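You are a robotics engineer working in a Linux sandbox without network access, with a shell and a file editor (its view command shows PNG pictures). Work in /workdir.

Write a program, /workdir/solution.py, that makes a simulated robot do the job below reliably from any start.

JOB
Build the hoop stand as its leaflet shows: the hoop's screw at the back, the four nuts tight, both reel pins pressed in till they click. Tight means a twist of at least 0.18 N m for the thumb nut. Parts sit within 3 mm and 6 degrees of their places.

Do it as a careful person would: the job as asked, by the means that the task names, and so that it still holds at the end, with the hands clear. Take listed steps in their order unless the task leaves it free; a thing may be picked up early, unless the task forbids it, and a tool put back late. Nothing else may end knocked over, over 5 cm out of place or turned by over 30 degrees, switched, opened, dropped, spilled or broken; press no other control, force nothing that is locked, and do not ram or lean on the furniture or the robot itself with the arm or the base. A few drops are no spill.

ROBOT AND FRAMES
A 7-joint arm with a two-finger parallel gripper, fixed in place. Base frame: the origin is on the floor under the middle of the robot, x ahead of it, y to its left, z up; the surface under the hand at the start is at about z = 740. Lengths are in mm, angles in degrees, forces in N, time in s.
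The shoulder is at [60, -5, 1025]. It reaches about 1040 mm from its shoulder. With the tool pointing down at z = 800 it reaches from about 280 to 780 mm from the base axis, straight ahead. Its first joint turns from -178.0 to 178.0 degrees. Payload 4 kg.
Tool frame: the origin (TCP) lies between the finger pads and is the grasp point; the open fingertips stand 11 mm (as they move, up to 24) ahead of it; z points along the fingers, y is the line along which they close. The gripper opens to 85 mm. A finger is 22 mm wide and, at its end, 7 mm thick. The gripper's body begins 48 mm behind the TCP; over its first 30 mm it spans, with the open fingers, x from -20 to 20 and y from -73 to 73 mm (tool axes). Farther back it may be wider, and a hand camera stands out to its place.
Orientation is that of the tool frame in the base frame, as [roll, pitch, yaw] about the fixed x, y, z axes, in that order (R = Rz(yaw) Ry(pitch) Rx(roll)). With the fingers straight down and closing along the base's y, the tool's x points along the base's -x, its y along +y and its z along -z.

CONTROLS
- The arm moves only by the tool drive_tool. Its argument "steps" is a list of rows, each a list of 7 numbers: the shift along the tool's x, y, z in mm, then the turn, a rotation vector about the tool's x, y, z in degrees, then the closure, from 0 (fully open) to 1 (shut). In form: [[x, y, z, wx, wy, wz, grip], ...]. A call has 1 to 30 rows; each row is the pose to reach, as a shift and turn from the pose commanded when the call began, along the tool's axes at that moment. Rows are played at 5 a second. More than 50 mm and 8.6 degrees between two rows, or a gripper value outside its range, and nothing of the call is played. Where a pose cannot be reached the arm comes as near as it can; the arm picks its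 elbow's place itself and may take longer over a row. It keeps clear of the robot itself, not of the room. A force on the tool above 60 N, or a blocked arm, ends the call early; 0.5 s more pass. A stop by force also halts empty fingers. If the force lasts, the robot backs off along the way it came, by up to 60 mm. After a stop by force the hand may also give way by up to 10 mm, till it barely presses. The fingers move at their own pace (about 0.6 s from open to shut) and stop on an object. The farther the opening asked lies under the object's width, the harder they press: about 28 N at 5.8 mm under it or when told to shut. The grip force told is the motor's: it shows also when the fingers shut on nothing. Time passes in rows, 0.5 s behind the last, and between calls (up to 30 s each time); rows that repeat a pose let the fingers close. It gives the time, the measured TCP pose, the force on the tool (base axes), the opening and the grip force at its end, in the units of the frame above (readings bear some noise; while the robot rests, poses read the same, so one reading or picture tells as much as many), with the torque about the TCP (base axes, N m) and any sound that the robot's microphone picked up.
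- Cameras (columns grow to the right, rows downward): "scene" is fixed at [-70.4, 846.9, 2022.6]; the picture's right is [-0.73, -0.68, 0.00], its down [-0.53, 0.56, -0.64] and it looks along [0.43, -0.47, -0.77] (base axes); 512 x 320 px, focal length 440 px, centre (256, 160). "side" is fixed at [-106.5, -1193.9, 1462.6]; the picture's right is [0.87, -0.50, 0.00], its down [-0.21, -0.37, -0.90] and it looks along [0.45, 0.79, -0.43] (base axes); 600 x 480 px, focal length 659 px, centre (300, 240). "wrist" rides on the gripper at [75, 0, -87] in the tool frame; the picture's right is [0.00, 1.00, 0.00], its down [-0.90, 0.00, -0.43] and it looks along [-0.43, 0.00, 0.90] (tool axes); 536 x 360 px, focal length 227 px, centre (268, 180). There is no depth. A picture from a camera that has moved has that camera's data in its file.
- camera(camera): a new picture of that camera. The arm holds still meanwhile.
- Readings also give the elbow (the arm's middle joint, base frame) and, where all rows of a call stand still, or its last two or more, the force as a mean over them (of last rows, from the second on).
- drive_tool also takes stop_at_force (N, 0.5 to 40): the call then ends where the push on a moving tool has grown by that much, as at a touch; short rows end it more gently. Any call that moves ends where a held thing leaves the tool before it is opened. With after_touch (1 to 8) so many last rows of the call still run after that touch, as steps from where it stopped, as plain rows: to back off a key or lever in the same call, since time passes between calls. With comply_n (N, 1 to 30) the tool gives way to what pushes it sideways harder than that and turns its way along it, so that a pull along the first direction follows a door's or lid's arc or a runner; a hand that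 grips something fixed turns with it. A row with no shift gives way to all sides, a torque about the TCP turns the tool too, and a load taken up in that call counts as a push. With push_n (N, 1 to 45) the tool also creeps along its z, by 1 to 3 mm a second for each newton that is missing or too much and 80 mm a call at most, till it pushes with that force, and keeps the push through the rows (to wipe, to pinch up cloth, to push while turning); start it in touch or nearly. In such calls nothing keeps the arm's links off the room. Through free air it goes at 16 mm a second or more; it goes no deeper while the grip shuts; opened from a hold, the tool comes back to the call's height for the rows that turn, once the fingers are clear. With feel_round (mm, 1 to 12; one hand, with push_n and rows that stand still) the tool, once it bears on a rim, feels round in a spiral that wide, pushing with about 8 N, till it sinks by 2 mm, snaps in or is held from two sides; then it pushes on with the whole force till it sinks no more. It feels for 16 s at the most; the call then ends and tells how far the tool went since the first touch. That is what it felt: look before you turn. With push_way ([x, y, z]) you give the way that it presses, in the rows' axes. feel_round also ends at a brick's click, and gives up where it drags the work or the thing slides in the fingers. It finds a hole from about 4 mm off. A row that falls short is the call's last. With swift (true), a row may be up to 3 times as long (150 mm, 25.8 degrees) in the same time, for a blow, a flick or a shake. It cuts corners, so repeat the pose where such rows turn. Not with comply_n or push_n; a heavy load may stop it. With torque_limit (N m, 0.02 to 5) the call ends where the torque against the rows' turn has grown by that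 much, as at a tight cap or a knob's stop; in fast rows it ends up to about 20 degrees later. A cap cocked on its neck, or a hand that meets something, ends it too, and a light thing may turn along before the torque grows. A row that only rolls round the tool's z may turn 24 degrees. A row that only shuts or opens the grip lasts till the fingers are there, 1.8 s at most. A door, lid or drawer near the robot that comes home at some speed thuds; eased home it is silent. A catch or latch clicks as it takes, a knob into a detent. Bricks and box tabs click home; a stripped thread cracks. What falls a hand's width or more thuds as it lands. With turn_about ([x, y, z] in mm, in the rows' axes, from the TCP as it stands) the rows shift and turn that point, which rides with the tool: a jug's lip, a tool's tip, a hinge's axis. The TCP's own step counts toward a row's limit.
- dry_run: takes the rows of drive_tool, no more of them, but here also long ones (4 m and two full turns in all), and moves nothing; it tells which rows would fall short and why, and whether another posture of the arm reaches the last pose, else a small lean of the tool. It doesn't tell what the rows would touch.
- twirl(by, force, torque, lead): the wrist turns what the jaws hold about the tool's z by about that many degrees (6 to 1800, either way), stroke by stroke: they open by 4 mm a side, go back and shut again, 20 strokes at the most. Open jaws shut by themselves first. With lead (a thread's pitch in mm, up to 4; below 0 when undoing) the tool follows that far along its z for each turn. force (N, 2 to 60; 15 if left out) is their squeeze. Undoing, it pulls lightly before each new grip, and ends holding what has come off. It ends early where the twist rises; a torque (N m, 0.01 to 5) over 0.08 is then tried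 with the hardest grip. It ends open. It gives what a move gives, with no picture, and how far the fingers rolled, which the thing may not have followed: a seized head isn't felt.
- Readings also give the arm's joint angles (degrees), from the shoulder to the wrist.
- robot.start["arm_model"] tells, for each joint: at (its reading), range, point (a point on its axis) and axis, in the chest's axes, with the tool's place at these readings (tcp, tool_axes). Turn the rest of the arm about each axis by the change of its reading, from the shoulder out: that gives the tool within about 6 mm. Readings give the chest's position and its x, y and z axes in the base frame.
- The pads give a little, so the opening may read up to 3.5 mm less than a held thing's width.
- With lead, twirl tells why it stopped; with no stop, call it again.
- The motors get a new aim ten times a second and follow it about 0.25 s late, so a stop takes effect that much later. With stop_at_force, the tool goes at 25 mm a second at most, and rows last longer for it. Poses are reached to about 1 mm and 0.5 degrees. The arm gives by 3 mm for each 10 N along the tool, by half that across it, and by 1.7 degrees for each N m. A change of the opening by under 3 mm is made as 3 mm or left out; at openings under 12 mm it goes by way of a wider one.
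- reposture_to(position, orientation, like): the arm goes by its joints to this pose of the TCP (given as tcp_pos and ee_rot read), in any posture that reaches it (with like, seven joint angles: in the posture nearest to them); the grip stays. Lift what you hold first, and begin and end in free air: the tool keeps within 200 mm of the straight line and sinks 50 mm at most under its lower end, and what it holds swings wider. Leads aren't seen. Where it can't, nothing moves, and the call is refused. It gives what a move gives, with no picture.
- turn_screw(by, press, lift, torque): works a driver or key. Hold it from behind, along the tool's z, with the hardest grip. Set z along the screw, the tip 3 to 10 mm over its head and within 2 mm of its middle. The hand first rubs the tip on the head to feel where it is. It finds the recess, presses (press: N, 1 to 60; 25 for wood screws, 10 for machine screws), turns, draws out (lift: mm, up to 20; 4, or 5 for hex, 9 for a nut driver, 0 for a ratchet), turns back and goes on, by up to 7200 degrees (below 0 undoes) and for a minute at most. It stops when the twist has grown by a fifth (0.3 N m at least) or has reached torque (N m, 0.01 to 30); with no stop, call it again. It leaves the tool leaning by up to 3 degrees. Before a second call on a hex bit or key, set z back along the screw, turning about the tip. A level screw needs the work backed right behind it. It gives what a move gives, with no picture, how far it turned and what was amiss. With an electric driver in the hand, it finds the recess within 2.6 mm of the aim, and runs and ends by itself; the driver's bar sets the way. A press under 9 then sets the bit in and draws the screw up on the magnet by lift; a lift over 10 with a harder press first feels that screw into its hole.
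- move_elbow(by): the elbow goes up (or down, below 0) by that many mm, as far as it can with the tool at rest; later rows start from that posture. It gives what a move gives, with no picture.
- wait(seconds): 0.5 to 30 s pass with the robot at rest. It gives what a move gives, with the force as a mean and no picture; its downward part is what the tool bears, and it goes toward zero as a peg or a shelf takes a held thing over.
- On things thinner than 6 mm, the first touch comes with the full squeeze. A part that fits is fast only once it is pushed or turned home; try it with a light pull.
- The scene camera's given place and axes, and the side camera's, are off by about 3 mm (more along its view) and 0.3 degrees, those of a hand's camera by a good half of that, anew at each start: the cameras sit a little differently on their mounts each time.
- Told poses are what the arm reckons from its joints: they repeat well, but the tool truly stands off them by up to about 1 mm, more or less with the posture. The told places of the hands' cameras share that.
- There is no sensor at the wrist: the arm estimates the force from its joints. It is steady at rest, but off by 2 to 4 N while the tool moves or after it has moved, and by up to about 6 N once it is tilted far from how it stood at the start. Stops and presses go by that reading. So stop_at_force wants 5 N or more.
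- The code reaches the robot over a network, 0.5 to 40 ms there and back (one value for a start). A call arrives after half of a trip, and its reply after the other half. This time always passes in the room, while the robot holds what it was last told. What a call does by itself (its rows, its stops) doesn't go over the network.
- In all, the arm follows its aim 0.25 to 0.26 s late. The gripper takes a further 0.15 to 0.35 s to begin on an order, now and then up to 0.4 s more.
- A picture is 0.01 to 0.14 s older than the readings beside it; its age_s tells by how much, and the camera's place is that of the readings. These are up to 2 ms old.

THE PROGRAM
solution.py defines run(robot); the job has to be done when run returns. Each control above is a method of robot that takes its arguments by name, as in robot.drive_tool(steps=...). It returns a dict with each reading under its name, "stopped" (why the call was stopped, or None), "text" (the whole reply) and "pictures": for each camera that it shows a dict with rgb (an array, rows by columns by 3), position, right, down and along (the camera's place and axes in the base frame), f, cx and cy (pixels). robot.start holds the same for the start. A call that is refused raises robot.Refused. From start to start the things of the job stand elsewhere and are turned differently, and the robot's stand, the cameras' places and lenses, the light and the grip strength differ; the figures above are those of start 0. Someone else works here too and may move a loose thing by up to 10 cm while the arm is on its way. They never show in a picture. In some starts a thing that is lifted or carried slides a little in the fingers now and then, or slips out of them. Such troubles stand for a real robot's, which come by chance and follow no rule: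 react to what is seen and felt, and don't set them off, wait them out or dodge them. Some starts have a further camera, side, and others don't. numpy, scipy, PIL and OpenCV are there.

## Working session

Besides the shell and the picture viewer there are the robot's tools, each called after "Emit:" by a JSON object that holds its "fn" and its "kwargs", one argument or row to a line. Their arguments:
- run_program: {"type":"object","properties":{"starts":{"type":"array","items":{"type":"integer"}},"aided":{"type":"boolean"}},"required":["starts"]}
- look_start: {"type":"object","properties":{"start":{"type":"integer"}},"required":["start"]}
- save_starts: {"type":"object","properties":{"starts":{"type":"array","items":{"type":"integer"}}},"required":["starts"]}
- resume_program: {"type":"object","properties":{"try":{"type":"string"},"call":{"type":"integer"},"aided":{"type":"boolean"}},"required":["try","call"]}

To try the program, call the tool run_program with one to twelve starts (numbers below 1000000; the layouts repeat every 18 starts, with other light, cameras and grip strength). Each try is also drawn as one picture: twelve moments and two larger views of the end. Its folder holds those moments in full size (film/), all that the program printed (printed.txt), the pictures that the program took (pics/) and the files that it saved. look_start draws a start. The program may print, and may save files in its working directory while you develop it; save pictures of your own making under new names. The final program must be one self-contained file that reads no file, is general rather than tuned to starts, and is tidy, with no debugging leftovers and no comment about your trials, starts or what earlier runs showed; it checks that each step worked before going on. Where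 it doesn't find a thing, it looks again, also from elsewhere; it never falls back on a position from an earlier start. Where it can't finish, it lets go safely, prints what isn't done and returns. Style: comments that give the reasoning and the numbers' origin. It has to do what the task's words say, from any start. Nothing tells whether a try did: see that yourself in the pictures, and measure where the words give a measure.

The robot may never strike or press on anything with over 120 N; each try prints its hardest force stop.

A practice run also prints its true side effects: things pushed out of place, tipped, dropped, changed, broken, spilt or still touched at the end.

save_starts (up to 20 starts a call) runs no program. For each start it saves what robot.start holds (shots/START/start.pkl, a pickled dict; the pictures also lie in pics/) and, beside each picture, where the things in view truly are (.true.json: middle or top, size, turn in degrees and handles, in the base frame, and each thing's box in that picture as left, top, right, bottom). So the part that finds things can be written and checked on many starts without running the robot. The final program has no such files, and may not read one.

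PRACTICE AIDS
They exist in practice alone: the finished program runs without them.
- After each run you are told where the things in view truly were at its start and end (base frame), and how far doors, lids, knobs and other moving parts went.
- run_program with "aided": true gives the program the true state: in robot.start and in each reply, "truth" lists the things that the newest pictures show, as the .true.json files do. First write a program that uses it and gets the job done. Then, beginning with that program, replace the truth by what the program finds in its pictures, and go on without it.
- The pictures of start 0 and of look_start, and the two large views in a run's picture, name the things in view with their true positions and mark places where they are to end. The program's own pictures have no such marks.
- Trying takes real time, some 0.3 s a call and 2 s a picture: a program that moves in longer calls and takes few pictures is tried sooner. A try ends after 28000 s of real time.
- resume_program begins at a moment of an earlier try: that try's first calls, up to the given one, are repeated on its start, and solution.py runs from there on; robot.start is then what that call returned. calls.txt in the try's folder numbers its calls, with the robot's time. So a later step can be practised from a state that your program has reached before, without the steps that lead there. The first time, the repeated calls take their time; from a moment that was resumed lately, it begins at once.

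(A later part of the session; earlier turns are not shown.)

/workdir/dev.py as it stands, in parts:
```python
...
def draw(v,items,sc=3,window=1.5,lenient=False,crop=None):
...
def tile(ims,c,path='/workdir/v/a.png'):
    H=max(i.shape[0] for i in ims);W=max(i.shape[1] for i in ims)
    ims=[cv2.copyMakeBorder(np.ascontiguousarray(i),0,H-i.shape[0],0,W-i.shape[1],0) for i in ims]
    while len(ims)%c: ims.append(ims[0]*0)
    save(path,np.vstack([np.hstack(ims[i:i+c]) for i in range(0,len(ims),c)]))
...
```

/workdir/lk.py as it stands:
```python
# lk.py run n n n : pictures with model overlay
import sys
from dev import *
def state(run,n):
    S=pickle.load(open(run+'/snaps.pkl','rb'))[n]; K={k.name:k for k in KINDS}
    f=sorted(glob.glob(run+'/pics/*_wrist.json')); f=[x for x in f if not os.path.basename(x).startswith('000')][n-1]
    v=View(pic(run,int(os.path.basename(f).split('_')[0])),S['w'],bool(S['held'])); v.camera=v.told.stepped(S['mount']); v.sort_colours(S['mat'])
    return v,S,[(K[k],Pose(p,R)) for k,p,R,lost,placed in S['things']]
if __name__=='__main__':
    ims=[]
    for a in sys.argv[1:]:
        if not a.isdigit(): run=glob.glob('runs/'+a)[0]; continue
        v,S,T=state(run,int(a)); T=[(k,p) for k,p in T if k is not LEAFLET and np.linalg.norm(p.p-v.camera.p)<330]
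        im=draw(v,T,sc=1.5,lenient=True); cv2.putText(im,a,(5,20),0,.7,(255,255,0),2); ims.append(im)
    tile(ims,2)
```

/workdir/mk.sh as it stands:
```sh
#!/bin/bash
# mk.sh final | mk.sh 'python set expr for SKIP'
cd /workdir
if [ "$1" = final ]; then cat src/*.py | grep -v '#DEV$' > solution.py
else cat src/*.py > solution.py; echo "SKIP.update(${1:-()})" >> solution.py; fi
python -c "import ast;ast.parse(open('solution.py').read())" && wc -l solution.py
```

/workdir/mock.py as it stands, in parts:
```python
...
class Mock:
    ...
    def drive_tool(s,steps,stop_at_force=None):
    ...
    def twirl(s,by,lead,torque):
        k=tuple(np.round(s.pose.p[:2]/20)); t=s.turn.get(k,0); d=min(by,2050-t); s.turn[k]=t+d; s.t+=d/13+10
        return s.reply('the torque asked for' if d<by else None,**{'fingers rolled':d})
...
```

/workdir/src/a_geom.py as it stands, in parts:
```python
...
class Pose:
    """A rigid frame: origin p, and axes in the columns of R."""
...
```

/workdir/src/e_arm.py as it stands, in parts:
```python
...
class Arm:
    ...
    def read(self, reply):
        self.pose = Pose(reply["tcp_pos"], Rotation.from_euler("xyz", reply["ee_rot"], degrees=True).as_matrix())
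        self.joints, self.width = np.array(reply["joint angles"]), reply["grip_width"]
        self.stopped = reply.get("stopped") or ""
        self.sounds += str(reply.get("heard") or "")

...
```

Emit:
{"fn": "resume_program", "kwargs": {
  "try": "024_start216",
  "call": 452,
  "aided": true
}}

```text
start 216: the program ran to its end; ended at 1180 s after 76 calls; force stops 0; side effects: none; picture: runs/025_start216/film.png
truly, at the start (base frame, mm): hoop stand base middle [497.0, 2.0, 801.0], turned -91.0 degrees; seat ring middle [506.0, 240.0, 746.0], turned -82.0 degrees; embroidery hoop middle [553.0, -261.0, 748.0], turned 97.0 degrees; clamp ring middle [711.0, 469.0, 744.0], turned -149.0 degrees; stand pillar middle [350.0, 461.0, 767.0], turned 88.0 degrees; stand pillar middle [451.0, 388.0, 767.0], turned 150.0 degrees; stand pillar middle [404.0, 457.0, 767.0], turned -7.0 degrees; stand pillar middle [639.0, 36.0, 767.0], turned 117.0 degrees; purple floss reel middle [475.0, -471.0, 761.0], turned -172.0 degrees; green floss reel middle [676.0, -393.0, 761.0], turned -113.0 degrees; pincushion middle [357.0, -51.0, 760.0], turned 6.0 degrees; thumb nut middle [327.0, 115.0, 747.0], turned -51.0 degrees; thumb nut middle [352.0, 28.0, 747.0], turned -67.0 degrees; thumb nut middle [299.0, -5.0, 747.0], turned -108.0 degrees; thumb nut middle [355.0, -113.0, 747.0], turned -94.0 degrees; reel pin middle [393.0, -269.0, 747.0], turned 170.0 degrees
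truly, at the end (base frame, mm): hoop stand base middle [497.0, 4.0, 801.0], turned -91.0 degrees; seat ring middle [498.0, 44.0, 823.0], turned -91.0 degrees; embroidery hoop middle [504.0, 44.0, 834.0], turned -90.0 degrees; clamp ring middle [497.0, 43.0, 846.0], turned 179.0 degrees; stand pillar middle [556.0, -17.0, 789.0], turned 42.0 degrees; stand pillar middle [439.0, 105.0, 789.0], turned 119.0 degrees; stand pillar middle [559.0, 102.0, 789.0], turned -58.0 degrees; stand pillar middle [437.0, -15.0, 789.0], turned 116.0 degrees; purple floss reel middle [475.0, -471.0, 761.0], turned -172.0 degrees; green floss reel middle [676.0, -393.0, 761.0], turned -113.0 degrees; pincushion middle [357.0, -51.0, 760.0], turned 6.0 degrees; thumb nut middle [439.0, 105.0, 858.0], turned -170.0 degrees; thumb nut middle [559.0, 102.0, 858.0], turned -142.0 degrees; thumb nut middle [557.0, -18.0, 859.0], turned -46.0 degrees; thumb nut middle [437.0, -15.0, 862.0], turned -160.0 degrees; reel pin middle [387.0, -363.0, 747.0], turned 128.0 degrees
```

```bash
cd /workdir; cat runs/025*/log.txt | cut -c1-210
```

```text
wait 1079.3 [437.4, -14.7, 883.6] [180.0, 0.0, 0.3] F [0.0, 0.4, 0.1] M [-0.03, 0.03, 0.03] w 44.9 0.0 j 4.0 4.8  
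time: 1079.3
tcp_pos: [437.4, -14.7, 883.6]
ee_rot: [180.0, 0.0, 0.3]
wrist_force: [0.0, 0.4, 0.1]
mean force: [0.0, 0.43, 0.06]
moment: [-0.03, 0.03, 0.03]
grip_width: 44.9
grip_force: 0.0
joint angles: [0.6, 21.6, 4.0, 113.5, -2.0, 44.9, 4.8]
elbow: [216.0, -3.9, 1416.0]
chest position: [-0.2, -0.0, 1024.7]
chest axes: [[1.0, 0.0, 0.0], [0.0, 1.0, 0.0], [0.0, 0.0, 1.0]]
     [('base', [497.0, 4.0, 801.0], -91.0), (' nut', [437.0, -15.0, 864.0], -48.0)]
back 1081.0 [437.2, -15.5, 883.5] [-179.9, -0.3, 84.2] F [-0.9, -0.5, 2.6] M [0.1, -0.23, -0.09] w 34.8 0.1 j -63.1 46.7  
jaws 1082.2 [437.0, -14.9, 883.7] [-179.8, -0.3, 84.2] F [-3.2, 0.0, 2.8] M [0.06, -0.13, -0.08] w 24.8 23.4 j -63.0 46.7  
fwd0 1084.9 [437.3, -14.9, 883.5] [-179.6, 0.1, 11.1] F [-1.1, 2.2, 0.6] M [-0.32, -0.24, 0.03] w 24.8 23.8 j -9.5 9.1 stopped in row 4: the torque grew by the amount asked; the commanded pose is now the measu 
time: 1084.9
tcp_pos: [437.3, -14.9, 883.5]
ee_rot: [-179.6, 0.1, 11.1]
wrist_force: [-1.1, 2.2, 0.6]
moment: [-0.32, -0.24, 0.03]
grip_width: 24.8
grip_force: 23.8
joint angles: [-10.0, 22.3, -9.5, 112.9, 4.5, 45.3, 9.1]
elbow: [215.9, -33.0, 1414.1]
joints allow a turn about the tool's z of: [260.0, -230.0]
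chest position: [-0.2, 0.1, 1024.7]
chest axes: [[1.0, 0.0, 0.0], [0.0, 1.0, 0.0], [0.0, 0.0, 1.0]]
stopped in row 4: the torque grew by the amount asked; the commanded pose is now the measured one
     [('base', [497.0, 4.0, 801.0], -91.0), (' nut', [437.0, -15.0, 864.0], -122.0)]
time: 1084.9
tcp_pos: [437.3, -14.9, 883.5]
ee_rot: [-179.6, 0.1, 11.1]
wrist_force: [-1.1, 2.2, 0.6]
moment: [-0.32, -0.24, 0.03]
grip_width: 24.8
grip_force: 23.8
joint angles: [-10.0, 22.3, -9.5, 112.9, 4.5, 45.3, 9.1]
elbow: [215.9, -33.0, 1414.1]
joints allow a turn about the tool's z of: [260.0, -230.0]
chest position: [-0.2, 0.1, 1024.7]
chest axes: [[1.0, 0.0, 0.0], [0.0, 1.0, 0.0], [0.0, 0.0, 1.0]]
stopped in row 4: the torque grew by the amount asked; the commanded pose is now the measured one
     [('base', [497.0, 4.0, 801.0], -91.0), (' nut', [437.0, -15.0, 864.0], -122.0)]
wait 1085.9 [437.3, -14.9, 883.5] [-179.6, 0.1, 10.9] F [-1.2, 2.1, 0.6] M [-0.29, -0.25, 0.03] w 24.8 23.4 j -9.5 8.9  
wait 1086.9 [437.3, -14.9, 883.5] [-179.6, 0.1, 10.9] F [-1.3, 2.0, 0.6] M [-0.29, -0.25, 0.03] w 24.4 23.4 j -9.5 8.9  
wait 1089.4 [437.3, -14.9, 883.5] [-179.6, 0.1, 10.9] F [-1.3, 2.1, 0.6] M [-0.31, -0.25, 0.04] w 24.4 23.9 j -9.5 8.9  
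jaws 1090.3 [437.3, -14.9, 883.5] [-179.6, 0.1, 10.9] F [-1.1, 2.0, 1.1] M [-0.29, -0.22, 0.01] w 34.8 0.1 j -9.5 8.9  
wait 1091.8 [437.3, -14.9, 883.5] [-179.6, 0.1, 10.9] F [-1.1, 2.0, 1.1] M [-0.3, -0.22, 0.01] w 34.8 0.0 j -9.5 8.9  
back 1093.5 [438.1, -15.1, 883.9] [179.9, -0.3, 101.2] F [-0.9, 0.6, 1.2] M [-0.14, -0.13, -0.09] w 34.8 0.1 j -75.7 53.5  
wait 1095.0 [437.8, -14.7, 883.7] [-180.0, -0.3, 101.0] F [-0.7, 0.6, 1.2] M [-0.15, -0.11, -0.1] w 34.8 0.0 j -75.6 53.4  
free 1096.8 [437.0, -14.9, 883.3] [-180.0, -0.3, 90.8] F [-0.8, 1.2, 0.2] M [-0.14, -0.17, 0.01] w 34.8 0.1 j -73.1 45.2  
jaws 1097.9 [436.8, -14.9, 883.3] [-179.9, -0.3, 90.8] F [-1.7, 0.7, 0.2] M [-0.05, -0.16, 0.02] w 25.2 24.4 j -73.1 45.2  
     [('base', [497.0, 4.0, 801.0], -91.0), (' nut', [437.0, -15.0, 864.0], -123.0)]
slow 1099.6 [436.8, -14.9, 883.3] [-179.9, -0.3, 82.1] F [-0.8, 1.5, 2.5] M [-0.26, -0.12, 0.03] w 25.2 24.3 j -70.8 38.3  
     [('base', [497.0, 4.0, 801.0], -91.0), (' nut', [437.0, -15.0, 864.0], -132.0)]
slow 1101.3 [436.8, -14.8, 883.3] [-179.9, -0.3, 73.0] F [-1.3, 1.0, 2.1] M [-0.2, -0.23, -0.07] w 25.2 23.3 j -69.4 30.4  
     [('base', [497.0, 4.0, 801.0], -91.0), (' nut', [437.0, -15.0, 864.0], -141.0)]
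slow 1103.0 [436.8, -14.9, 883.3] [-179.9, -0.4, 64.0] F [-0.5, 0.1, 1.5] M [-0.02, -0.12, -0.11] w 25.2 22.9 j -66.9 23.3  
     [('base', [497.0, 4.0, 801.0], -91.0), (' nut', [437.0, -15.0, 864.0], -150.0)]
slow 1104.8 [436.8, -14.9, 883.3] [-179.9, -0.4, 54.9] F [-0.3, 0.6, 1.3] M [-0.26, -0.11, -0.09] w 25.2 23.7 j -64.4 16.2  
     [('base', [497.0, 4.0, 801.0], -91.0), (' nut', [437.0, -15.0, 863.0], -159.0)]
slow 1106.5 [436.9, -14.8, 883.2] [-179.7, 0.0, 45.9] F [-2.4, -0.5, -0.4] M [0.05, -0.38, -0.09] w 25.2 23.6 j -61.6 9.3  
     [('base', [497.0, 4.0, 801.0], -91.0), (' nut', [437.0, -15.0, 863.0], -168.0)]
slow 1108.2 [436.9, -14.8, 883.2] [-179.7, -0.1, 37.1] F [-1.1, -0.4, 0.7] M [-0.04, -0.19, -0.11] w 25.2 23.9 j -60.0 1.8  
     [('base', [497.0, 4.0, 801.0], -91.0), (' nut', [437.0, -15.0, 863.0], -177.0)]
slow 1110.0 [436.9, -14.9, 883.2] [-179.7, -0.1, 28.0] F [-0.9, 1.1, 0.6] M [-0.18, -0.09, -0.14] w 25.2 23.4 j -57.4 -5.2  
     [('base', [497.0, 4.0, 801.0], -91.0), (' nut', [437.0, -15.0, 863.0], 174.0)]
slow 1111.7 [436.9, -14.9, 883.1] [-179.7, -0.1, 18.9] F [-1.7, 1.0, 1.9] M [-0.25, -0.33, -0.1] w 25.2 24.0 j -54.6 -12.2  
     [('base', [497.0, 4.0, 801.0], -91.0), (' nut', [437.0, -15.0, 863.0], 165.0)]
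slow 1113.4 [436.9, -14.9, 883.1] [-179.7, -0.1, 10.2] F [-1.9, 0.7, 1.7] M [-0.11, -0.26, -0.08] w 25.2 24.1 j -52.0 -19.0  
     [('base', [497.0, 4.0, 801.0], -91.0), (' nut', [437.0, -15.0, 863.0], 156.0)]
slow 1115.1 [436.9, -14.9, 883.1] [-179.7, -0.1, 0.9] F [-1.8, 0.5, 1.1] M [-0.08, -0.28, -0.03] w 25.2 23.9 j -50.5 -27.1  
     [('base', [497.0, 4.0, 801.0], -91.0), (' nut', [437.0, -15.0, 863.0], 147.0)]
jaws 1116.2 [436.9, -14.9, 883.2] [-179.7, -0.1, 0.9] F [-1.8, 0.2, 1.8] M [-0.06, -0.31, -0.03] w 35.2 0.1 j -50.5 -27.1  
wait 1117.8 [436.9, -14.9, 883.1] [-179.7, -0.1, 0.9] F [-1.8, 0.2, 1.8] M [-0.06, -0.31, -0.03] w 35.2 0.0 j -50.5 -27.1  
back 1118.7 [438.0, -15.0, 883.3] [-179.8, -0.3, 40.8] F [-1.4, 1.0, 0.8] M [-0.22, -0.26, -0.04] w 35.2 0.1 j -76.8 -7.8  
jaws 1120.0 [436.9, -14.6, 883.7] [-179.8, -0.3, 40.8] F [-0.8, 0.6, 0.5] M [-0.18, -0.15, -0.04] w 24.4 23.9 j -76.8 -7.8  
lim0.10 1124.7 [437.0, -14.9, 883.6] [-179.6, -0.1, -3.9] F [-1.7, 2.1, -0.6] M [-0.4, -0.23, -0.17] w 24.4 23.9 j -65.6 -43.5  
     [('base', [497.0, 4.0, 801.0], -91.0), (' nut', [437.0, -15.0, 863.0], 102.0)]
jaws 1125.8 [437.0, -14.9, 883.6] [-179.6, -0.2, -4.4] F [-0.7, 2.8, -0.9] M [-0.46, -0.11, -0.15] w 34.8 0.1 j -65.5 -43.9  
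back 1126.8 [437.1, -14.6, 883.6] [-179.4, -0.3, 36.0] F [-2.0, 1.2, 0.5] M [-0.29, -0.26, -0.04] w 34.8 0.0 j -89.5 -21.8  
jaws 1127.9 [437.1, -14.6, 883.6] [-179.4, -0.3, 36.0] F [-1.7, 1.0, 0.4] M [-0.38, -0.19, -0.07] w 25.2 23.7 j -89.5 -21.8  
lim0.15 1132.6 [437.3, -15.0, 883.5] [-179.7, 0.2, -9.1] F [-0.9, 0.0, 0.7] M [0.15, -0.23, -0.06] w 25.2 23.7 j -80.6 -60.6  
     [('base', [497.0, 4.0, 801.0], -91.0), (' nut', [437.0, -15.0, 863.0], 57.0)]
jaws 1133.7 [437.3, -15.0, 883.4] [-179.7, 0.2, -9.1] F [-1.2, 0.2, 0.6] M [0.18, -0.2, -0.04] w 35.2 0.1 j -80.6 -60.6  
back 1134.8 [437.7, -14.4, 882.7] [-179.7, -0.4, 30.9] F [-2.4, 0.2, 1.0] M [-0.07, -0.44, -0.06] w 35.2 0.0 j -100.5 -34.5  
jaws 1135.9 [437.8, -14.3, 882.8] [-179.9, 0.1, 30.9] F [-1.7, 0.8, 1.4] M [-0.23, -0.31, -0.11] w 25.2 23.8 j -100.1 -34.5  
lim0.20 1137.0 [437.9, -14.4, 882.7] [-179.8, 0.0, 25.5] F [-0.2, 1.0, 1.5] M [-0.14, -0.12, -0.08] w 25.2 23.8 j -99.0 -39.1 stopped in row 4: the torque grew by the amount asked; the commanded pose is now the
     [('base', [497.0, 4.0, 801.0], -91.0), (' nut', [437.0, -15.0, 863.0], 52.0)]
jaws 1138.2 [437.9, -14.4, 882.8] [-179.8, 0.0, 25.5] F [-0.8, 0.6, 1.4] M [-0.11, -0.1, -0.03] w 35.2 0.1 j -99.0 -39.1  
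back 1139.3 [437.8, -14.6, 883.0] [-179.8, -0.4, 65.6] F [0.0, 1.6, -1.1] M [-0.33, -0.03, 0.02] w 35.2 0.1 j -106.1 -2.8  
jaws 1140.4 [437.2, -14.3, 883.1] [-179.6, -0.4, 65.6] F [-2.0, 2.8, -1.3] M [-0.31, 0.02, 0.0] w 24.4 23.4 j -106.0 -2.8  
lim0.25 1144.0 [437.6, -14.7, 882.9] [-179.7, -0.2, 20.5] F [-1.7, 0.7, 0.1] M [-0.09, -0.26, -0.07] w 24.4 24.1 j -100.0 -44.6  
     [('base', [497.0, 4.0, 801.0], -91.0), (' nut', [437.0, -15.0, 863.0], 6.0)]
jaws 1144.9 [437.5, -14.7, 883.0] [-179.7, -0.2, 20.5] F [-1.9, 0.6, 0.2] M [-0.09, -0.25, -0.09] w 34.8 0.1 j -100.0 -44.6  
back 1146.1 [437.6, -14.6, 882.5] [-179.7, -0.3, 60.8] F [-1.7, 1.0, 1.7] M [-0.22, -0.19, -0.15] w 34.8 0.0 j -106.7 -8.0  
jaws 1147.2 [437.0, -14.2, 882.7] [-179.8, -0.2, 60.5] F [-5.0, 1.8, 1.6] M [-0.04, -0.33, -0.08] w 25.2 23.7 j -106.6 -8.5  
lim0.30 1151.1 [437.3, -14.6, 882.5] [-179.8, -0.2, 15.5] F [-0.9, 1.5, 1.7] M [-0.14, -0.21, -0.04] w 25.2 24.1 j -100.8 -50.1  
     [('base', [497.0, 4.0, 801.0], -91.0), (' nut', [437.0, -15.0, 863.0], -39.0)]
jaws 1152.2 [437.3, -14.6, 882.6] [-179.8, -0.3, 15.5] F [-0.1, 1.9, 1.8] M [-0.25, -0.16, -0.06] w 35.2 0.0 j -100.8 -50.1  
back 1153.4 [437.7, -14.5, 882.7] [-179.7, -0.4, 55.6] F [-1.4, 1.4, 1.4] M [-0.31, -0.34, -0.2] w 35.2 0.0 j -107.3 -13.5  
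freelim0.10 1155.6 [437.7, -13.7, 883.0] [180.0, 0.0, 39.5] F [-1.0, 1.8, 0.3] M [-0.39, -0.13, -0.09] w 35.2 0.1 j -101.7 -27.0 stopped in row 7: the torque grew by the amount asked; the commanded pose is now 
back 1156.8 [437.5, -14.1, 882.6] [180.0, -0.2, 79.5] F [-1.3, 1.7, -0.8] M [-0.29, -0.13, -0.16] w 35.2 0.0 j -108.6 9.4  
freelim0.15 1158.8 [437.9, -13.9, 883.1] [-180.0, 0.2, 67.2] F [-0.1, 0.7, -1.4] M [-0.24, -0.08, -0.04] w 35.2 0.1 j -103.7 -0.5 stopped in row 5: the torque grew by the amount asked; the commanded pose is now
back 1160.0 [437.8, -13.7, 882.9] [-179.6, 0.1, 107.6] F [-1.0, 1.1, 1.4] M [-0.17, -0.19, -0.08] w 35.2 0.1 j -110.1 36.6  
freelim0.20 1163.9 [438.1, -13.7, 882.7] [180.0, 0.2, 62.4] F [-1.5, 1.5, 2.0] M [-0.31, -0.24, -0.05] w 35.2 0.1 j -98.5 -2.2  
back 1165.4 [438.0, -14.1, 882.9] [-179.8, -0.1, 122.6] F [-1.9, 1.5, 0.0] M [-0.26, -0.46, -0.03] w 35.2 0.1 j -107.8 52.9  
twirl 1171.7 [436.4, -14.7, 883.1] [-179.6, 0.2, 62.5] F [-1.9, 0.4, -0.1] M [-0.12, -0.37, -0.1] w 38.0 0.1 j -83.0 8.9  
7, 1.42, -0.55]
moment: [-0.12, -0.37, -0.1]
grip_width: 38.0
grip_force: 0.1
joint angles: [-49.8, 52.5, -83.0, 111.5, 55.6, 72.0, 8.9]
elbow: [265.0, -258.9, 1285.9]
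chest position: [-0.2, -0.0, 1024.7]
chest axes: [[1.0, 0.0, 0.0], [0.0, 1.0, 0.0], [0.0, 0.0, 1.0]]
fingers rolled: 60.0
strokes: 1
     [('base', [497.0, 4.0, 801.0], -91.0), (' nut', [437.0, -15.0, 863.0], -99.0)]
back 1173.3 [436.7, -14.7, 882.4] [-179.9, -0.2, 122.4] F [-0.4, 2.5, 2.4] M [-0.49, -0.14, 0.04] w 34.8 0.0 j -94.8 60.4  
twirl 1179.6 [436.7, -14.8, 882.4] [-179.7, -0.1, 62.5] F [0.1, -0.9, 1.2] M [0.14, -0.04, -0.12] w 38.0 0.0 j -70.1 19.0  
03, 0.12, 0.7]
moment: [0.14, -0.04, -0.12]
grip_width: 38.0
grip_force: 0.0
joint angles: [-47.2, 42.1, -70.1, 111.8, 45.8, 60.9, 19.0]
elbow: [241.1, -210.1, 1341.0]
chest position: [-0.2, -0.0, 1024.7]
chest axes: [[1.0, 0.0, 0.0], [0.0, 1.0, 0.0], [0.0, 0.0, 1.0]]
fingers rolled: 60.0
strokes: 1
     [('base', [497.0, 4.0, 801.0], -91.0), (' nut', [437.0, -15.0, 862.0], -160.0)]
```

```bash
cd /workdir; cat > old/e21.py <<'E'
import numpy as np
def run(robot):
    f=open('log.txt','w')
    def show(tag,o):
        print(tag,o['time'],o['tcp_pos'],o['ee_rot'],'F',o['wrist_force'],'Mz',o['moment'][2],'w',o['grip_width'],o['grip_force'],'j',o['joint angles'][2],o['joint angles'][6],(o['stopped'] or '')[:60],o.get('heard') or '',file=f,flush=True); return o
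    def truth():
        o=robot.camera(camera='wrist')
        print('    ',[(t['name'][-4:],t['centre'],t['yaw']) for t in o['truth'] if 'base' in t['name'] or 'nut' in t['name'] and np.hypot(t['centre'][0]-436,t['centre'][1]+14)<30],file=f,flush=True)
    def roll(tag,by,g,step=24,lead=1,hold=0,quiet=False,**kw):
        n=int(np.ceil(abs(by)/step))
        rows=[[0,0,lead*by*min(k,n)/n/360,0,0,by*min(k,n)/n,g] for k in range(1,n+1+hold)]
        o=robot.drive_tool(steps=rows,**kw)
        return o if quiet else show(tag,o)
    def jaws(g): return show('jaws',robot.drive_tool(steps=[[0]*6+[g]]))
    OPEN=1-33/85
    def stroke(by,step,lead=1):
        n=int(round(by/step)); z=lead*by/360
        rows=[[0]*6+[1]]+[[0,0,z*k/n,0,0,by*k/n,1] for k in range(1,n+1)]+[[0,0,z,0,0,by,1],[0,0,z,0,0,by,OPEN]]+[[0,0,z,0,0,by*k/n,OPEN] for k in range(n-1,-1,-1)]
        show('stroke %d %d'%(by,step),robot.drive_tool(steps=rows)); truth()
    roll('back',-120,OPEN,step=8,lead=0); truth()
    for step in (24,24,24,20,20,20): stroke(240,step)
    for step in (12,15): stroke(step*13,step)
    jaws(1)
    for k in range(16):
        roll('slow',15,1,step=5); truth()
    for rep in range(2):
        jaws(OPEN); ms=[roll('back',-30,OPEN,step=10,lead=0,quiet=True)['moment'][2] for k in range(8)]; print('free',ms,np.mean(ms),file=f); jaws(1)
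        ms=[]
        for k in range(16):
            ms.append(roll('slow',15,1,step=5,lead=0,quiet=k%4!=3)['moment'][2])
            if k%4==3: truth()
        print('held',ms,np.mean(ms),file=f)
    jaws(OPEN); roll('back',-240,OPEN,step=8,lead=0); stroke(240,24,0)
E
cp old/e21.py solution.py
```

```text
(no output)
```

Emit:
{"fn": "resume_program", "kwargs": {
  "try": "024_start216",
  "call": 452,
  "aided": true
}}

```text
start 216: the program ran to its end; ended at 1232 s after 115 calls; force stops 0; side effects: stand nut3 is still touched; picture: runs/026_start216/film.png
truly, at the start (base frame, mm): hoop stand base middle [497.0, 2.0, 801.0], turned -91.0 degrees; seat ring middle [506.0, 240.0, 746.0], turned -82.0 degrees; embroidery hoop middle [553.0, -261.0, 748.0], turned 97.0 degrees; clamp ring middle [711.0, 469.0, 744.0], turned -149.0 degrees; stand pillar middle [350.0, 461.0, 767.0], turned 88.0 degrees; stand pillar middle [451.0, 388.0, 767.0], turned 150.0 degrees; stand pillar middle [404.0, 457.0, 767.0], turned -7.0 degrees; stand pillar middle [639.0, 36.0, 767.0], turned 117.0 degrees; purple floss reel middle [475.0, -471.0, 761.0], turned -172.0 degrees; green floss reel middle [676.0, -393.0, 761.0], turned -113.0 degrees; pincushion middle [357.0, -51.0, 760.0], turned 6.0 degrees; thumb nut middle [327.0, 115.0, 747.0], turned -51.0 degrees; thumb nut middle [352.0, 28.0, 747.0], turned -67.0 degrees; thumb nut middle [299.0, -5.0, 747.0], turned -108.0 degrees; thumb nut middle [355.0, -113.0, 747.0], turned -94.0 degrees; reel pin middle [393.0, -269.0, 747.0], turned 170.0 degrees
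truly, at the end (base frame, mm): hoop stand base middle [497.0, 19.0, 801.0], turned -98.0 degrees; seat ring middle [503.0, 58.0, 823.0], turned -97.0 degrees; embroidery hoop middle [508.0, 59.0, 834.0], turned -97.0 degrees; clamp ring middle [502.0, 58.0, 846.0], turned 172.0 degrees; stand pillar middle [553.0, -9.0, 789.0], turned 36.0 degrees; stand pillar middle [451.0, 126.0, 789.0], turned 113.0 degrees; stand pillar middle [570.0, 110.0, 789.0], turned -64.0 degrees; stand pillar middle [435.0, 7.0, 789.0], turned 109.0 degrees; purple floss reel middle [475.0, -471.0, 761.0], turned -172.0 degrees; green floss reel middle [676.0, -393.0, 761.0], turned -113.0 degrees; pincushion middle [357.0, -51.0, 760.0], turned 6.0 degrees; thumb nut middle [451.0, 126.0, 858.0], turned -177.0 degrees; thumb nut middle [570.0, 110.0, 858.0], turned -149.0 degrees; thumb nut middle [554.0, -9.0, 859.0], turned -52.0 degrees; thumb nut middle [435.0, 7.0, 858.0], turned -135.0 degrees; reel pin middle [387.0, -363.0, 747.0], turned 128.0 degrees
```

```bash
cd /workdir; cat runs/026*/log.txt | cut -c1-170
```

```text
back 1081.9 [437.7, -14.9, 883.4] [179.9, -0.4, 120.3] F [0.2, 0.8, -0.1] Mz -0.06 w 32.8 0.0 j -27.2 108.0  
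     [('base', [497.0, 4.0, 801.0], -91.0), (' nut', [437.0, -15.0, 864.0], -48.0)]
stroke 240 24 1089.7 [437.6, -15.5, 883.0] [179.9, 0.1, 120.1] F [0.4, 0.5, 1.0] Mz 0.01 w 33.5 0.1 j -72.0 75.0  
     [('base', [496.0, 5.0, 801.0], -92.0), (' nut', [435.0, -13.0, 863.0], 72.0)]
stroke 240 24 1097.3 [438.2, -15.0, 882.5] [179.9, -0.4, 120.2] F [-2.1, 0.6, 2.4] Mz -0.06 w 33.5 0.1 j -72.0 75.4  
     [('base', [496.0, 2.0, 801.0], -91.0), (' nut', [436.0, -17.0, 862.0], -165.0)]
stroke 240 24 1105.3 [438.5, -15.5, 882.0] [179.9, -0.3, 120.4] F [-0.4, 1.1, 0.9] Mz -0.07 w 33.5 0.1 j -72.0 75.5  
     [('base', [496.0, 4.0, 801.0], -91.0), (' nut', [436.0, -15.0, 862.0], -45.0)]
stroke 240 20 1112.8 [437.5, -15.0, 880.8] [179.9, 0.0, 120.0] F [-1.2, -0.3, 1.0] Mz -0.02 w 33.5 0.0 j -72.1 74.4  
     [('base', [496.0, 3.0, 801.0], -91.0), (' nut', [436.0, -15.0, 861.0], 75.0)]
stroke 240 20 1120.5 [437.9, -15.1, 880.1] [179.9, -0.2, 120.1] F [-1.6, 1.2, 1.4] Mz -0.05 w 33.5 0.0 j -72.1 74.5  
     [('base', [496.0, 3.0, 801.0], -91.0), (' nut', [436.0, -16.0, 860.0], -165.0)]
stroke 240 20 1127.7 [437.8, -15.3, 879.7] [179.8, -0.1, 120.5] F [0.1, -0.3, 1.1] Mz -0.14 w 33.5 0.1 j -72.2 74.7  
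     [('base', [496.0, 3.0, 801.0], -91.0), (' nut', [435.0, -15.0, 860.0], -45.0)]
stroke 156 12 1134.9 [437.4, -15.0, 878.5] [179.8, -0.1, 120.3] F [-2.2, 0.4, 1.2] Mz -0.06 w 33.5 0.0 j -71.6 74.9  
     [('base', [496.0, 3.0, 801.0], -91.0), (' nut', [435.0, -15.0, 859.0], 160.0)]
stroke 195 15 1142.2 [436.9, -15.6, 878.7] [179.9, -0.2, 120.5] F [-0.1, 2.0, 0.8] Mz -0.16 w 33.5 0.1 j -55.7 87.7  
     [('base', [496.0, 3.0, 801.0], -91.0), (' nut', [435.0, -16.0, 859.0], -31.0)]
jaws 1143.5 [436.1, -15.8, 878.5] [-179.7, -0.3, 120.1] F [-3.8, -1.3, 1.7] Mz -0.05 w 25.2 24.0 j -55.6 87.4  
slow 1144.7 [436.0, -15.8, 878.4] [-179.7, -0.2, 105.3] F [-2.8, -0.8, 1.1] Mz -0.09 w 25.2 23.7 j -51.4 75.7  
     [('base', [496.0, 3.0, 801.0], -91.0), (' nut', [435.0, -16.0, 859.0], -46.0)]
slow 1145.8 [435.8, -15.9, 878.3] [-179.7, -0.2, 90.4] F [-3.1, -2.2, 3.7] Mz -0.08 w 25.2 23.2 j -47.1 64.1  
     [('base', [496.0, 3.0, 801.0], -91.0), (' nut', [435.0, -16.0, 859.0], -61.0)]
slow 1146.9 [435.8, -15.7, 878.1] [-179.6, 0.1, 75.1] F [-6.3, 0.5, 0.8] Mz 0.0 w 25.2 23.7 j -42.6 51.7  
     [('base', [496.0, 3.0, 801.0], -91.0), (' nut', [435.0, -16.0, 859.0], -76.0)]
slow 1148.1 [435.6, -15.9, 878.0] [-179.6, 0.1, 60.3] F [-5.1, 2.7, 3.4] Mz -0.09 w 25.2 23.5 j -38.3 39.9  
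     [('base', [496.0, 3.0, 801.0], -91.0), (' nut', [435.0, -16.0, 859.0], -91.0)]
slow 1149.2 [435.6, -15.8, 877.8] [-179.7, 0.1, 45.1] F [-4.4, 0.4, 1.2] Mz 0.04 w 25.2 23.9 j -34.0 27.6  
     [('base', [496.0, 3.0, 801.0], -91.0), (' nut', [435.0, -16.0, 859.0], -106.0)]
slow 1150.4 [435.7, -15.7, 877.6] [-179.7, 0.4, 30.3] F [-4.2, 0.4, 1.7] Mz 0.01 w 25.2 24.1 j -29.7 15.5  
     [('base', [496.0, 3.0, 801.0], -91.0), (' nut', [435.0, -16.0, 859.0], -120.0)]
slow 1151.5 [435.8, -15.4, 877.3] [-179.9, 0.4, 15.3] F [-3.5, 0.9, 1.5] Mz 0.0 w 25.2 23.6 j -25.4 3.0  
     [('base', [496.0, 3.0, 801.0], -91.0), (' nut', [435.0, -16.0, 859.0], -135.0)]
slow 1152.6 [435.9, -15.4, 877.2] [-179.8, 0.6, 0.2] F [-3.1, 0.0, 0.8] Mz -0.06 w 25.2 23.6 j -21.3 -9.2  
     [('base', [496.0, 3.0, 801.0], -91.0), (' nut', [435.0, -16.0, 859.0], -150.0)]
slow 1153.8 [435.9, -15.3, 877.1] [-179.9, 0.4, -14.9] F [-4.4, -1.2, 1.1] Mz -0.13 w 25.2 24.1 j -19.3 -23.2  
     [('base', [496.0, 3.0, 801.0], -91.0), (' nut', [435.0, -16.0, 858.0], -165.0)]
slow 1155.0 [436.0, -15.3, 877.0] [-180.0, 0.6, -29.6] F [-3.6, -0.2, -0.9] Mz -0.14 w 25.2 23.6 j -15.2 -35.3  
     [('base', [496.0, 3.0, 801.0], -91.0), (' nut', [435.0, -16.0, 858.0], -180.0)]
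slow 1156.2 [436.1, -15.3, 876.9] [179.8, 0.5, -44.8] F [-5.2, -0.7, 1.1] Mz -0.03 w 25.2 23.9 j -10.9 -48.2  
     [('base', [496.0, 3.0, 801.0], -91.0), (' nut', [435.0, -16.0, 858.0], 165.0)]
slow 1157.3 [436.0, -15.3, 876.9] [179.8, 0.2, -59.7] F [-3.9, 0.9, 0.8] Mz -0.12 w 25.2 23.6 j -6.8 -60.9  
     [('base', [496.0, 3.0, 801.0], -91.0), (' nut', [435.0, -16.0, 858.0], 150.0)]
slow 1158.5 [436.3, -15.6, 877.4] [179.7, 0.4, -74.8] F [-4.6, -0.9, -0.1] Mz 0.02 w 25.2 23.8 j -2.8 -73.4  
     [('base', [496.0, 3.0, 802.0], -91.0), (' nut', [436.0, -16.0, 859.0], 135.0)]
slow 1159.6 [436.0, -15.6, 876.9] [179.7, 0.2, -89.7] F [-3.9, 0.9, 0.7] Mz 0.11 w 25.2 23.8 j 1.3 -86.0  
     [('base', [496.0, 3.0, 802.0], -91.0), (' nut', [435.0, -16.0, 858.0], 121.0)]
slow 1160.7 [436.2, -15.5, 877.1] [179.8, -0.1, -104.6] F [-3.3, 0.9, 1.7] Mz -0.09 w 25.2 23.3 j 5.4 -99.1  
     [('base', [496.0, 3.0, 802.0], -91.0), (' nut', [436.0, -16.0, 859.0], 106.0)]
slow 1161.8 [435.7, -15.5, 876.9] [179.8, -0.2, -119.9] F [-4.8, -2.0, 2.3] Mz -0.05 w 25.2 23.6 j 9.6 -112.2  
     [('base', [496.0, 3.0, 802.0], -91.0), (' nut', [435.0, -16.0, 858.0], 90.0)]
jaws 1163.0 [437.9, -15.2, 878.6] [179.9, 0.3, -120.0] F [-2.0, 0.9, 1.7] Mz -0.1 w 33.1 0.0 j 9.4 -111.7  
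free [-0.1, -0.07, -0.05, -0.08, 0.03, -0.04, 0.03, -0.14] -0.052500000000000005
jaws 1173.0 [435.9, -15.7, 878.5] [-180.0, 0.0, 120.4] F [-1.3, -0.4, -0.3] Mz -0.07 w 25.2 23.7 j -55.0 87.9  
slow 1177.4 [435.6, -15.8, 878.2] [-179.5, 0.0, 60.3] F [-3.9, 1.0, 1.5] Mz -0.05 w 25.2 23.5 j -37.8 40.6  
     [('base', [496.0, 3.0, 801.0], -91.0), (' nut', [435.0, -16.0, 858.0], 30.0)]
slow 1181.9 [435.6, -15.2, 878.2] [-179.8, 0.2, 0.3] F [-3.8, 0.0, 0.4] Mz -0.08 w 25.2 24.3 j -22.3 -9.8  
     [('base', [496.0, 3.0, 801.0], -91.0), (' nut', [435.0, -15.0, 858.0], -29.0)]
slow 1186.4 [436.5, -16.6, 878.0] [179.9, 0.1, -59.6] F [-2.0, -4.1, -0.6] Mz 0.07 w 24.4 23.8 j -5.7 -60.0  
     [('base', [496.0, 3.0, 801.0], -91.0), (' nut', [435.0, -15.0, 858.0], -75.0)]
slow 1190.8 [436.4, -14.3, 877.8] [179.5, 0.0, -119.6] F [-2.8, 0.7, 1.0] Mz -0.05 w 25.2 23.9 j 8.5 -112.2  
     [('base', [496.0, 3.0, 801.0], -91.0), (' nut', [435.0, -15.0, 858.0], -120.0)]
held [0.01, -0.1, -0.13, -0.05, 0.0, -0.09, 0.05, -0.08, 0.08, -0.07, -0.07, 0.07, 0.14, 0.14, 0.34, -0.05] 0.011875000000000004
jaws 1192.0 [437.8, -14.5, 878.3] [179.6, 0.0, -119.6] F [-0.8, -0.9, -0.6] Mz -0.1 w 33.5 0.1 j 8.5 -112.1  
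free [-0.03, 0.01, 0.04, -0.06, -0.01, -0.08, -0.1, 0.0] -0.028749999999999998
jaws 1202.0 [435.8, -15.7, 878.9] [-179.7, -0.2, 119.9] F [-4.2, 0.5, 1.3] Mz -0.06 w 25.2 24.2 j -54.6 87.9  
slow 1206.4 [435.8, -14.3, 878.1] [-179.8, 0.2, 60.8] F [-4.3, 2.0, 2.5] Mz 0.2 w 25.2 23.2 j -37.5 40.5  
     [('base', [496.0, 3.0, 801.0], -91.0), (' nut', [435.0, -15.0, 858.0], -125.0)]
slow 1210.9 [437.5, -15.1, 878.1] [-180.0, 0.1, 0.3] F [-2.0, 0.1, 0.9] Mz 0.01 w 25.2 24.3 j -21.6 -9.7  
     [('base', [496.0, 3.0, 801.0], -91.0), (' nut', [435.0, -15.0, 858.0], -127.0)]
slow 1215.3 [436.0, -15.9, 878.2] [179.7, 0.4, -59.4] F [-4.9, -3.4, 0.0] Mz 0.18 w 25.2 23.3 j -5.2 -59.4  
     [('base', [496.0, 3.0, 801.0], -91.0), (' nut', [435.0, -15.0, 858.0], -127.0)]
slow 1219.8 [436.3, -13.8, 878.1] [179.7, 0.2, -119.5] F [-4.0, 2.0, 0.6] Mz 0.05 w 25.2 23.8 j 8.8 -111.7  
     [('base', [496.0, 3.0, 801.0], -91.0), (' nut', [435.0, -15.0, 858.0], -128.0)]
held [0.0, 0.2, -0.09, 0.2, -0.03, 0.24, -0.02, 0.01, 0.08, 0.19, 0.09, 0.18, 0.05, 0.2, 0.16, 0.05] 0.09437500000000001
jaws 1221.0 [437.4, -15.3, 878.2] [179.7, 0.3, -120.1] F [-2.0, 0.5, -0.6] Mz -0.12 w 33.1 0.1 j 8.9 -111.9  
back 1227.5 [437.4, -15.1, 878.7] [-180.0, -0.2, 120.3] F [-0.9, 0.4, -0.2] Mz -0.1 w 33.1 0.1 j -54.4 88.4  
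stroke 240 24 1232.0 [439.3, -16.7, 881.2] [-179.5, 0.2, -119.1] F [1.7, 1.8, 0.7] Mz -0.04 w 0.0 18.3 j 90.8 -57.2 stopped in row 12: the held thing left the tool; the c
     [('base', [497.0, 19.0, 801.0], -98.0), (' nut', [435.0, 7.0, 858.0], -135.0)]
```

```bash
cd /workdir; python - <<'E'
s=open('old/e21.py').read()
s=s[:s.index("    roll('back',-120")]+'''    roll('back',-120,OPEN,step=10,lead=0)
    for k in range(8): stroke(240,20)
    for k in range(3):
        o=show('twirl',robot.twirl(by=720,force=60,torque=.28,lead=1 if k==0 else 0)); print(o['fingers rolled'],o['strokes'],o['stopped'],file=f); truth()
    roll('back',-90,OPEN,step=10,lead=0); jaws(1)
    R=[roll('s',5,1,step=5,lead=0,quiet=True) for k in range(14)]
    print([o['grip_width'] for o in R],[o['moment'][2] for o in R],[o['grip_force'] for o in R],file=f); truth(); jaws(OPEN)
    for k in range(2):
        roll('back',-90,OPEN,step=10,lead=0); jaws(1); roll('cont',90,1,step=5,lead=0); truth(); jaws(OPEN)
'''
s=s.replace("robot.drive_tool(steps=rows)); truth()","robot.drive_tool(steps=rows))")
open('old/e22.py','w').write(s)
E
cp old/e22.py solution.py
```

```text
(no output)
```

Emit:
{"fn": "resume_program", "kwargs": {
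  "try": "024_start216",
  "call": 452,
  "aided": true
}}

```text
start 216: the program ran to its end; ended at 1350 s after 43 calls; force stops 0; side effects: none; picture: runs/027_start216/film.png
truly, at the start (base frame, mm): hoop stand base middle [497.0, 2.0, 801.0], turned -91.0 degrees; seat ring middle [506.0, 240.0, 746.0], turned -82.0 degrees; embroidery hoop middle [553.0, -261.0, 748.0], turned 97.0 degrees; clamp ring middle [711.0, 469.0, 744.0], turned -149.0 degrees; stand pillar middle [350.0, 461.0, 767.0], turned 88.0 degrees; stand pillar middle [451.0, 388.0, 767.0], turned 150.0 degrees; stand pillar middle [404.0, 457.0, 767.0], turned -7.0 degrees; stand pillar middle [639.0, 36.0, 767.0], turned 117.0 degrees; purple floss reel middle [475.0, -471.0, 761.0], turned -172.0 degrees; green floss reel middle [676.0, -393.0, 761.0], turned -113.0 degrees; pincushion middle [357.0, -51.0, 760.0], turned 6.0 degrees; thumb nut middle [327.0, 115.0, 747.0], turned -51.0 degrees; thumb nut middle [352.0, 28.0, 747.0], turned -67.0 degrees; thumb nut middle [299.0, -5.0, 747.0], turned -108.0 degrees; thumb nut middle [355.0, -113.0, 747.0], turned -94.0 degrees; reel pin middle [393.0, -269.0, 747.0], turned 170.0 degrees
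truly, at the end (base frame, mm): hoop stand base middle [494.0, 4.0, 801.0], turned -92.0 degrees; seat ring middle [496.0, 44.0, 823.0], turned -92.0 degrees; embroidery hoop middle [501.0, 45.0, 834.0], turned -91.0 degrees; clamp ring middle [495.0, 44.0, 846.0], turned 178.0 degrees; stand pillar middle [553.0, -18.0, 789.0], turned 42.0 degrees; stand pillar middle [438.0, 106.0, 789.0], turned 118.0 degrees; stand pillar middle [558.0, 102.0, 789.0], turned -59.0 degrees; stand pillar middle [433.0, -13.0, 789.0], turned 115.0 degrees; purple floss reel middle [475.0, -471.0, 761.0], turned -172.0 degrees; green floss reel middle [676.0, -393.0, 761.0], turned -113.0 degrees; pincushion middle [357.0, -51.0, 760.0], turned 6.0 degrees; thumb nut middle [438.0, 107.0, 858.0], turned -171.0 degrees; thumb nut middle [558.0, 102.0, 858.0], turned -143.0 degrees; thumb nut middle [553.0, -18.0, 859.0], turned -47.0 degrees; thumb nut middle [433.0, -13.0, 858.0], turned -139.0 degrees; reel pin middle [393.0, -269.0, 747.0], turned 170.0 degrees
```

```bash
cd /workdir; cat runs/027*/log.txt | cut -c1-330
```

```text
back 1081.3 [437.6, -15.0, 883.7] [-180.0, 0.0, 120.1] F [-0.6, -0.7, 1.1] Mz -0.25 w 32.8 0.0 j -27.0 107.3  
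stroke 240 20 1088.9 [437.9, -15.4, 883.0] [179.8, -0.2, 120.1] F [-1.0, 1.6, 0.2] Mz -0.02 w 33.5 0.1 j -72.0 75.3  
stroke 240 20 1096.4 [437.5, -15.5, 882.0] [179.8, 0.0, 120.1] F [-1.1, 0.6, 0.7] Mz 0.05 w 33.5 0.1 j -72.0 74.8  
stroke 240 20 1104.3 [437.6, -15.3, 881.1] [179.8, 0.0, 120.2] F [0.0, 1.2, 1.8] Mz -0.06 w 33.5 0.0 j -72.1 74.8  
stroke 240 20 1111.8 [438.1, -15.3, 881.1] [179.9, -0.1, 120.0] F [-2.5, 0.1, 0.7] Mz -0.11 w 33.5 0.1 j -72.0 74.6  
stroke 240 20 1119.4 [438.0, -15.0, 880.2] [179.8, -0.1, 120.2] F [-0.9, 0.0, -0.1] Mz -0.04 w 33.5 0.1 j -72.2 74.5  
stroke 240 20 1127.5 [437.5, -14.6, 879.7] [-179.8, -0.3, 120.3] F [-2.1, 0.8, 0.7] Mz -0.07 w 33.5 0.0 j -72.0 74.7  
stroke 240 20 1135.0 [437.3, -15.1, 879.1] [179.7, 0.1, 120.3] F [-1.0, 0.3, 0.3] Mz -0.03 w 33.5 0.0 j -72.4 74.0  
stroke 240 20 1142.5 [437.4, -15.0, 878.4] [179.8, 0.1, 120.1] F [0.2, 0.9, 0.2] Mz 0.01 w 33.5 0.0 j -72.5 73.6  
twirl 1202.7 [435.5, -13.9, 875.7] [-180.0, 0.4, 168.1] F [-1.2, 1.1, -0.6] Mz -0.12 w 37.2 0.1 j 46.5 -162.2  
720.0 6 None
     [('base', [495.0, 4.0, 801.0], -92.0), (' nut', [434.0, -14.0, 858.0], -132.0)]
twirl 1266.3 [434.1, -12.6, 876.2] [179.8, 0.2, -89.2] F [-0.9, 1.7, 2.0] Mz 0.05 w 37.6 0.1 j 26.7 -71.6  
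484.0 5 None
     [('base', [494.0, 4.0, 801.0], -92.0), (' nut', [434.0, -14.0, 858.0], -135.0)]
twirl 1317.0 [433.9, -13.0, 876.2] [179.7, -0.2, -37.1] F [-0.5, 1.9, 0.8] Mz -0.07 w 36.8 0.1 j 23.7 -22.2 the twist at the wrist rose to the torque asked for 
366.0 5 the twist at the wrist rose to the torque asked for
     [('base', [494.0, 4.0, 801.0], -92.0), (' nut', [433.0, -13.0, 858.0], -137.0)]
back 1319.3 [433.8, -13.2, 876.2] [179.9, 0.2, 52.8] F [-0.7, 1.4, 0.5] Mz -0.2 w 32.8 0.0 j -0.5 54.4  
jaws 1320.4 [433.0, -13.1, 876.5] [180.0, 0.2, 53.0] F [-2.9, 3.3, 0.9] Mz -0.06 w 24.8 23.9 j -0.6 54.5  
[25.2, 25.2, 25.2, 24.8, 24.4, 24.8, 25.2, 25.2, 25.2, 24.8, 24.4, 24.8, 25.2, 25.2] [0.12, 0.06, 0.07, 0.14, 0.15, 0.17, 0.15, 0.16, 0.0, 0.02, 0.12, 0.27, 0.14, -0.11] [23.8, 23.9, 23.8, 23.9, 23.9, 23.8, 23.2, 23.6, 24.2, 23.4, 23.8, 23.8, 23.4, 23.8]
     [('base', [494.0, 4.0, 801.0], -92.0), (' nut', [433.0, -13.0, 858.0], -138.0)]
jaws 1332.1 [434.5, -12.9, 875.9] [179.7, -0.1, -17.1] F [-2.3, 2.4, -0.8] Mz -0.25 w 33.1 0.1 j 16.8 -6.1  
back 1334.4 [434.3, -13.0, 875.8] [179.7, 0.2, 73.0] F [-1.3, 1.4, 0.0] Mz 0.0 w 33.1 0.0 j -5.4 71.7  
jaws 1335.5 [433.6, -12.9, 875.8] [179.8, 0.2, 73.0] F [-3.8, 0.8, 2.7] Mz 0.03 w 25.2 23.6 j -5.4 71.7  
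cont 1339.7 [434.1, -12.8, 875.9] [179.6, -0.3, -17.0] F [0.0, 2.2, -0.5] Mz 0.08 w 25.2 23.9 j 16.9 -6.1  
     [('base', [494.0, 4.0, 801.0], -92.0), (' nut', [433.0, -13.0, 858.0], -139.0)]
jaws 1340.8 [434.1, -12.8, 875.9] [179.6, -0.3, -17.0] F [0.5, 2.4, -0.7] Mz -0.03 w 33.1 0.1 j 16.9 -6.1  
back 1343.1 [434.4, -13.3, 876.7] [179.7, 0.5, 72.9] F [-2.9, -0.6, 2.2] Mz -0.15 w 33.1 0.1 j -5.1 71.1  
jaws 1344.4 [433.3, -12.8, 876.4] [179.8, 0.5, 72.8] F [-4.4, 0.9, 1.9] Mz -0.06 w 25.2 23.6 j -5.1 71.0  
cont 1348.5 [434.3, -13.2, 876.0] [179.9, -0.2, -17.0] F [-1.7, 0.1, 1.0] Mz 0.08 w 25.2 23.5 j 16.8 -5.7  
     [('base', [494.0, 4.0, 801.0], -92.0), (' nut', [433.0, -13.0, 858.0], -139.0)]
jaws 1350.0 [434.3, -13.1, 876.0] [179.9, -0.2, -17.0] F [-1.8, 0.8, 1.0] Mz -0.1 w 33.1 0.0 j 16.8 -5.7  
```

```bash
cd /workdir; ./mk.sh; cat dev.py; cat > hl.py <<'E'
# hl.py run n ... : held part zoomed with firm model
import sys
from lk import *
ims=[]
for a in sys.argv[1:]:
    if not a.isdigit(): run=glob.glob('runs/'+a)[0]; continue
    v,S,T=state(run,int(a)); K={k.name:k for k in KINDS}[S['held']]; P=Pose(*S['tcp'])@Pose(*S['hold'])
    im=draw(v,[(K,P)],sc=6,lenient=True); raw=cv2.resize(v.rgb.astype(np.uint8)[...,::-1],None,fx=6,fy=6,interpolation=cv2.INTER_CUBIC)
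    for x in (raw,im): ims.append(np.ascontiguousarray(x[6*150:6*270,6*222:6*314]))
tile(ims,4)
E
python hl.py 024_start220 41 26 024_start219 $(grep -B3 "gauge thumb" runs/024_start219/log.txt | grep look | head -1 | cut -d' ' -f3) $(grep -B3 "gauge pillar" runs/024_start219/log.txt | grep look | head -1 | cut -d' ' -f3)
```

```text
1517 solution.py
import glob,pickle,os,json,time,numpy as np,cv2
for f in sorted(glob.glob('/workdir/src/*.py')): exec(compile(open(f).read(),f,'exec'),globals())
from tools_common import load,truth,save,lp
np.set_printoptions(precision=2,suppress=True,linewidth=200)
def pic(run,n):
    P=json.load(open(f'{run}/pics/{n:03d}_wrist.json')); P['rgb']=cv2.imread(f'{run}/pics/{n:03d}_wrist.png')[...,::-1].copy(); return P
PAL={'mat':(0,110,60),'cream':(255,255,220),'wood':(170,100,40),'teal':(0,200,220),'green':(0,255,0),'purple':(200,0,255),'red':(255,0,0),'brass':(255,220,0)}
def labels(v):
    im=np.zeros(v.rgb.shape,np.uint8)
    for k,c in PAL.items(): im[v.colour(k)>0]=c
    im[v.clear==0]//=2
    return im
def draw(v,items,sc=3,window=1.5,lenient=False,crop=None):
    im=cv2.resize(np.clip(v.rgb*(.6+.6*v.clear[...,None]),0,255).astype(np.uint8),None,fx=sc,fy=sc,interpolation=cv2.INTER_CUBIC)
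    for kind,pose in items:
        pts,n,px,f=find_edges(v,v.camera,kind,pose,window,lenient)
        if not len(pts): continue
        for a,b,ok in zip(v.project(pose(pts)),px,f):
            good=ok and np.linalg.norm(a-b)<.8
            cv2.circle(im,tuple(np.round(((a+.5)*sc-.5)*16).astype(int).tolist()),16,(0,255,0) if good else (255,0,0),-1,cv2.LINE_AA,4)
    if crop:
        c=v.project(items[0][1](items[0][0].middle))*sc; im=cv2.getRectSubPix(im,(crop,crop),tuple(map(float,c)))
    return im
def tile(ims,c,path='/workdir/v/a.png'):
    H=max(i.shape[0] for i in ims);W=max(i.shape[1] for i in ims)
    ims=[cv2.copyMakeBorder(np.ascontiguousarray(i),0,H-i.shape[0],0,W-i.shape[1],0) for i in ims]
    while len(ims)%c: ims.append(ims[0]*0)
    save(path,np.vstack([np.hstack(ims[i:i+c]) for i in range(0,len(ims),c)]))
SURVEYS={int(d.split('start')[1])%18:d for d in sorted(glob.glob('/workdir/runs/02[12]_start*')) if os.path.exists(d+'/c3.pkl')}
def survey(l): return [lp(f'{SURVEYS[l]}/{n}.pkl')['P'] for n in [f's{i}' for i in range(8)]+[f'c{i}' for i in range(4)] if os.path.exists(f'{SURVEYS[l]}/{n}.pkl')]
```

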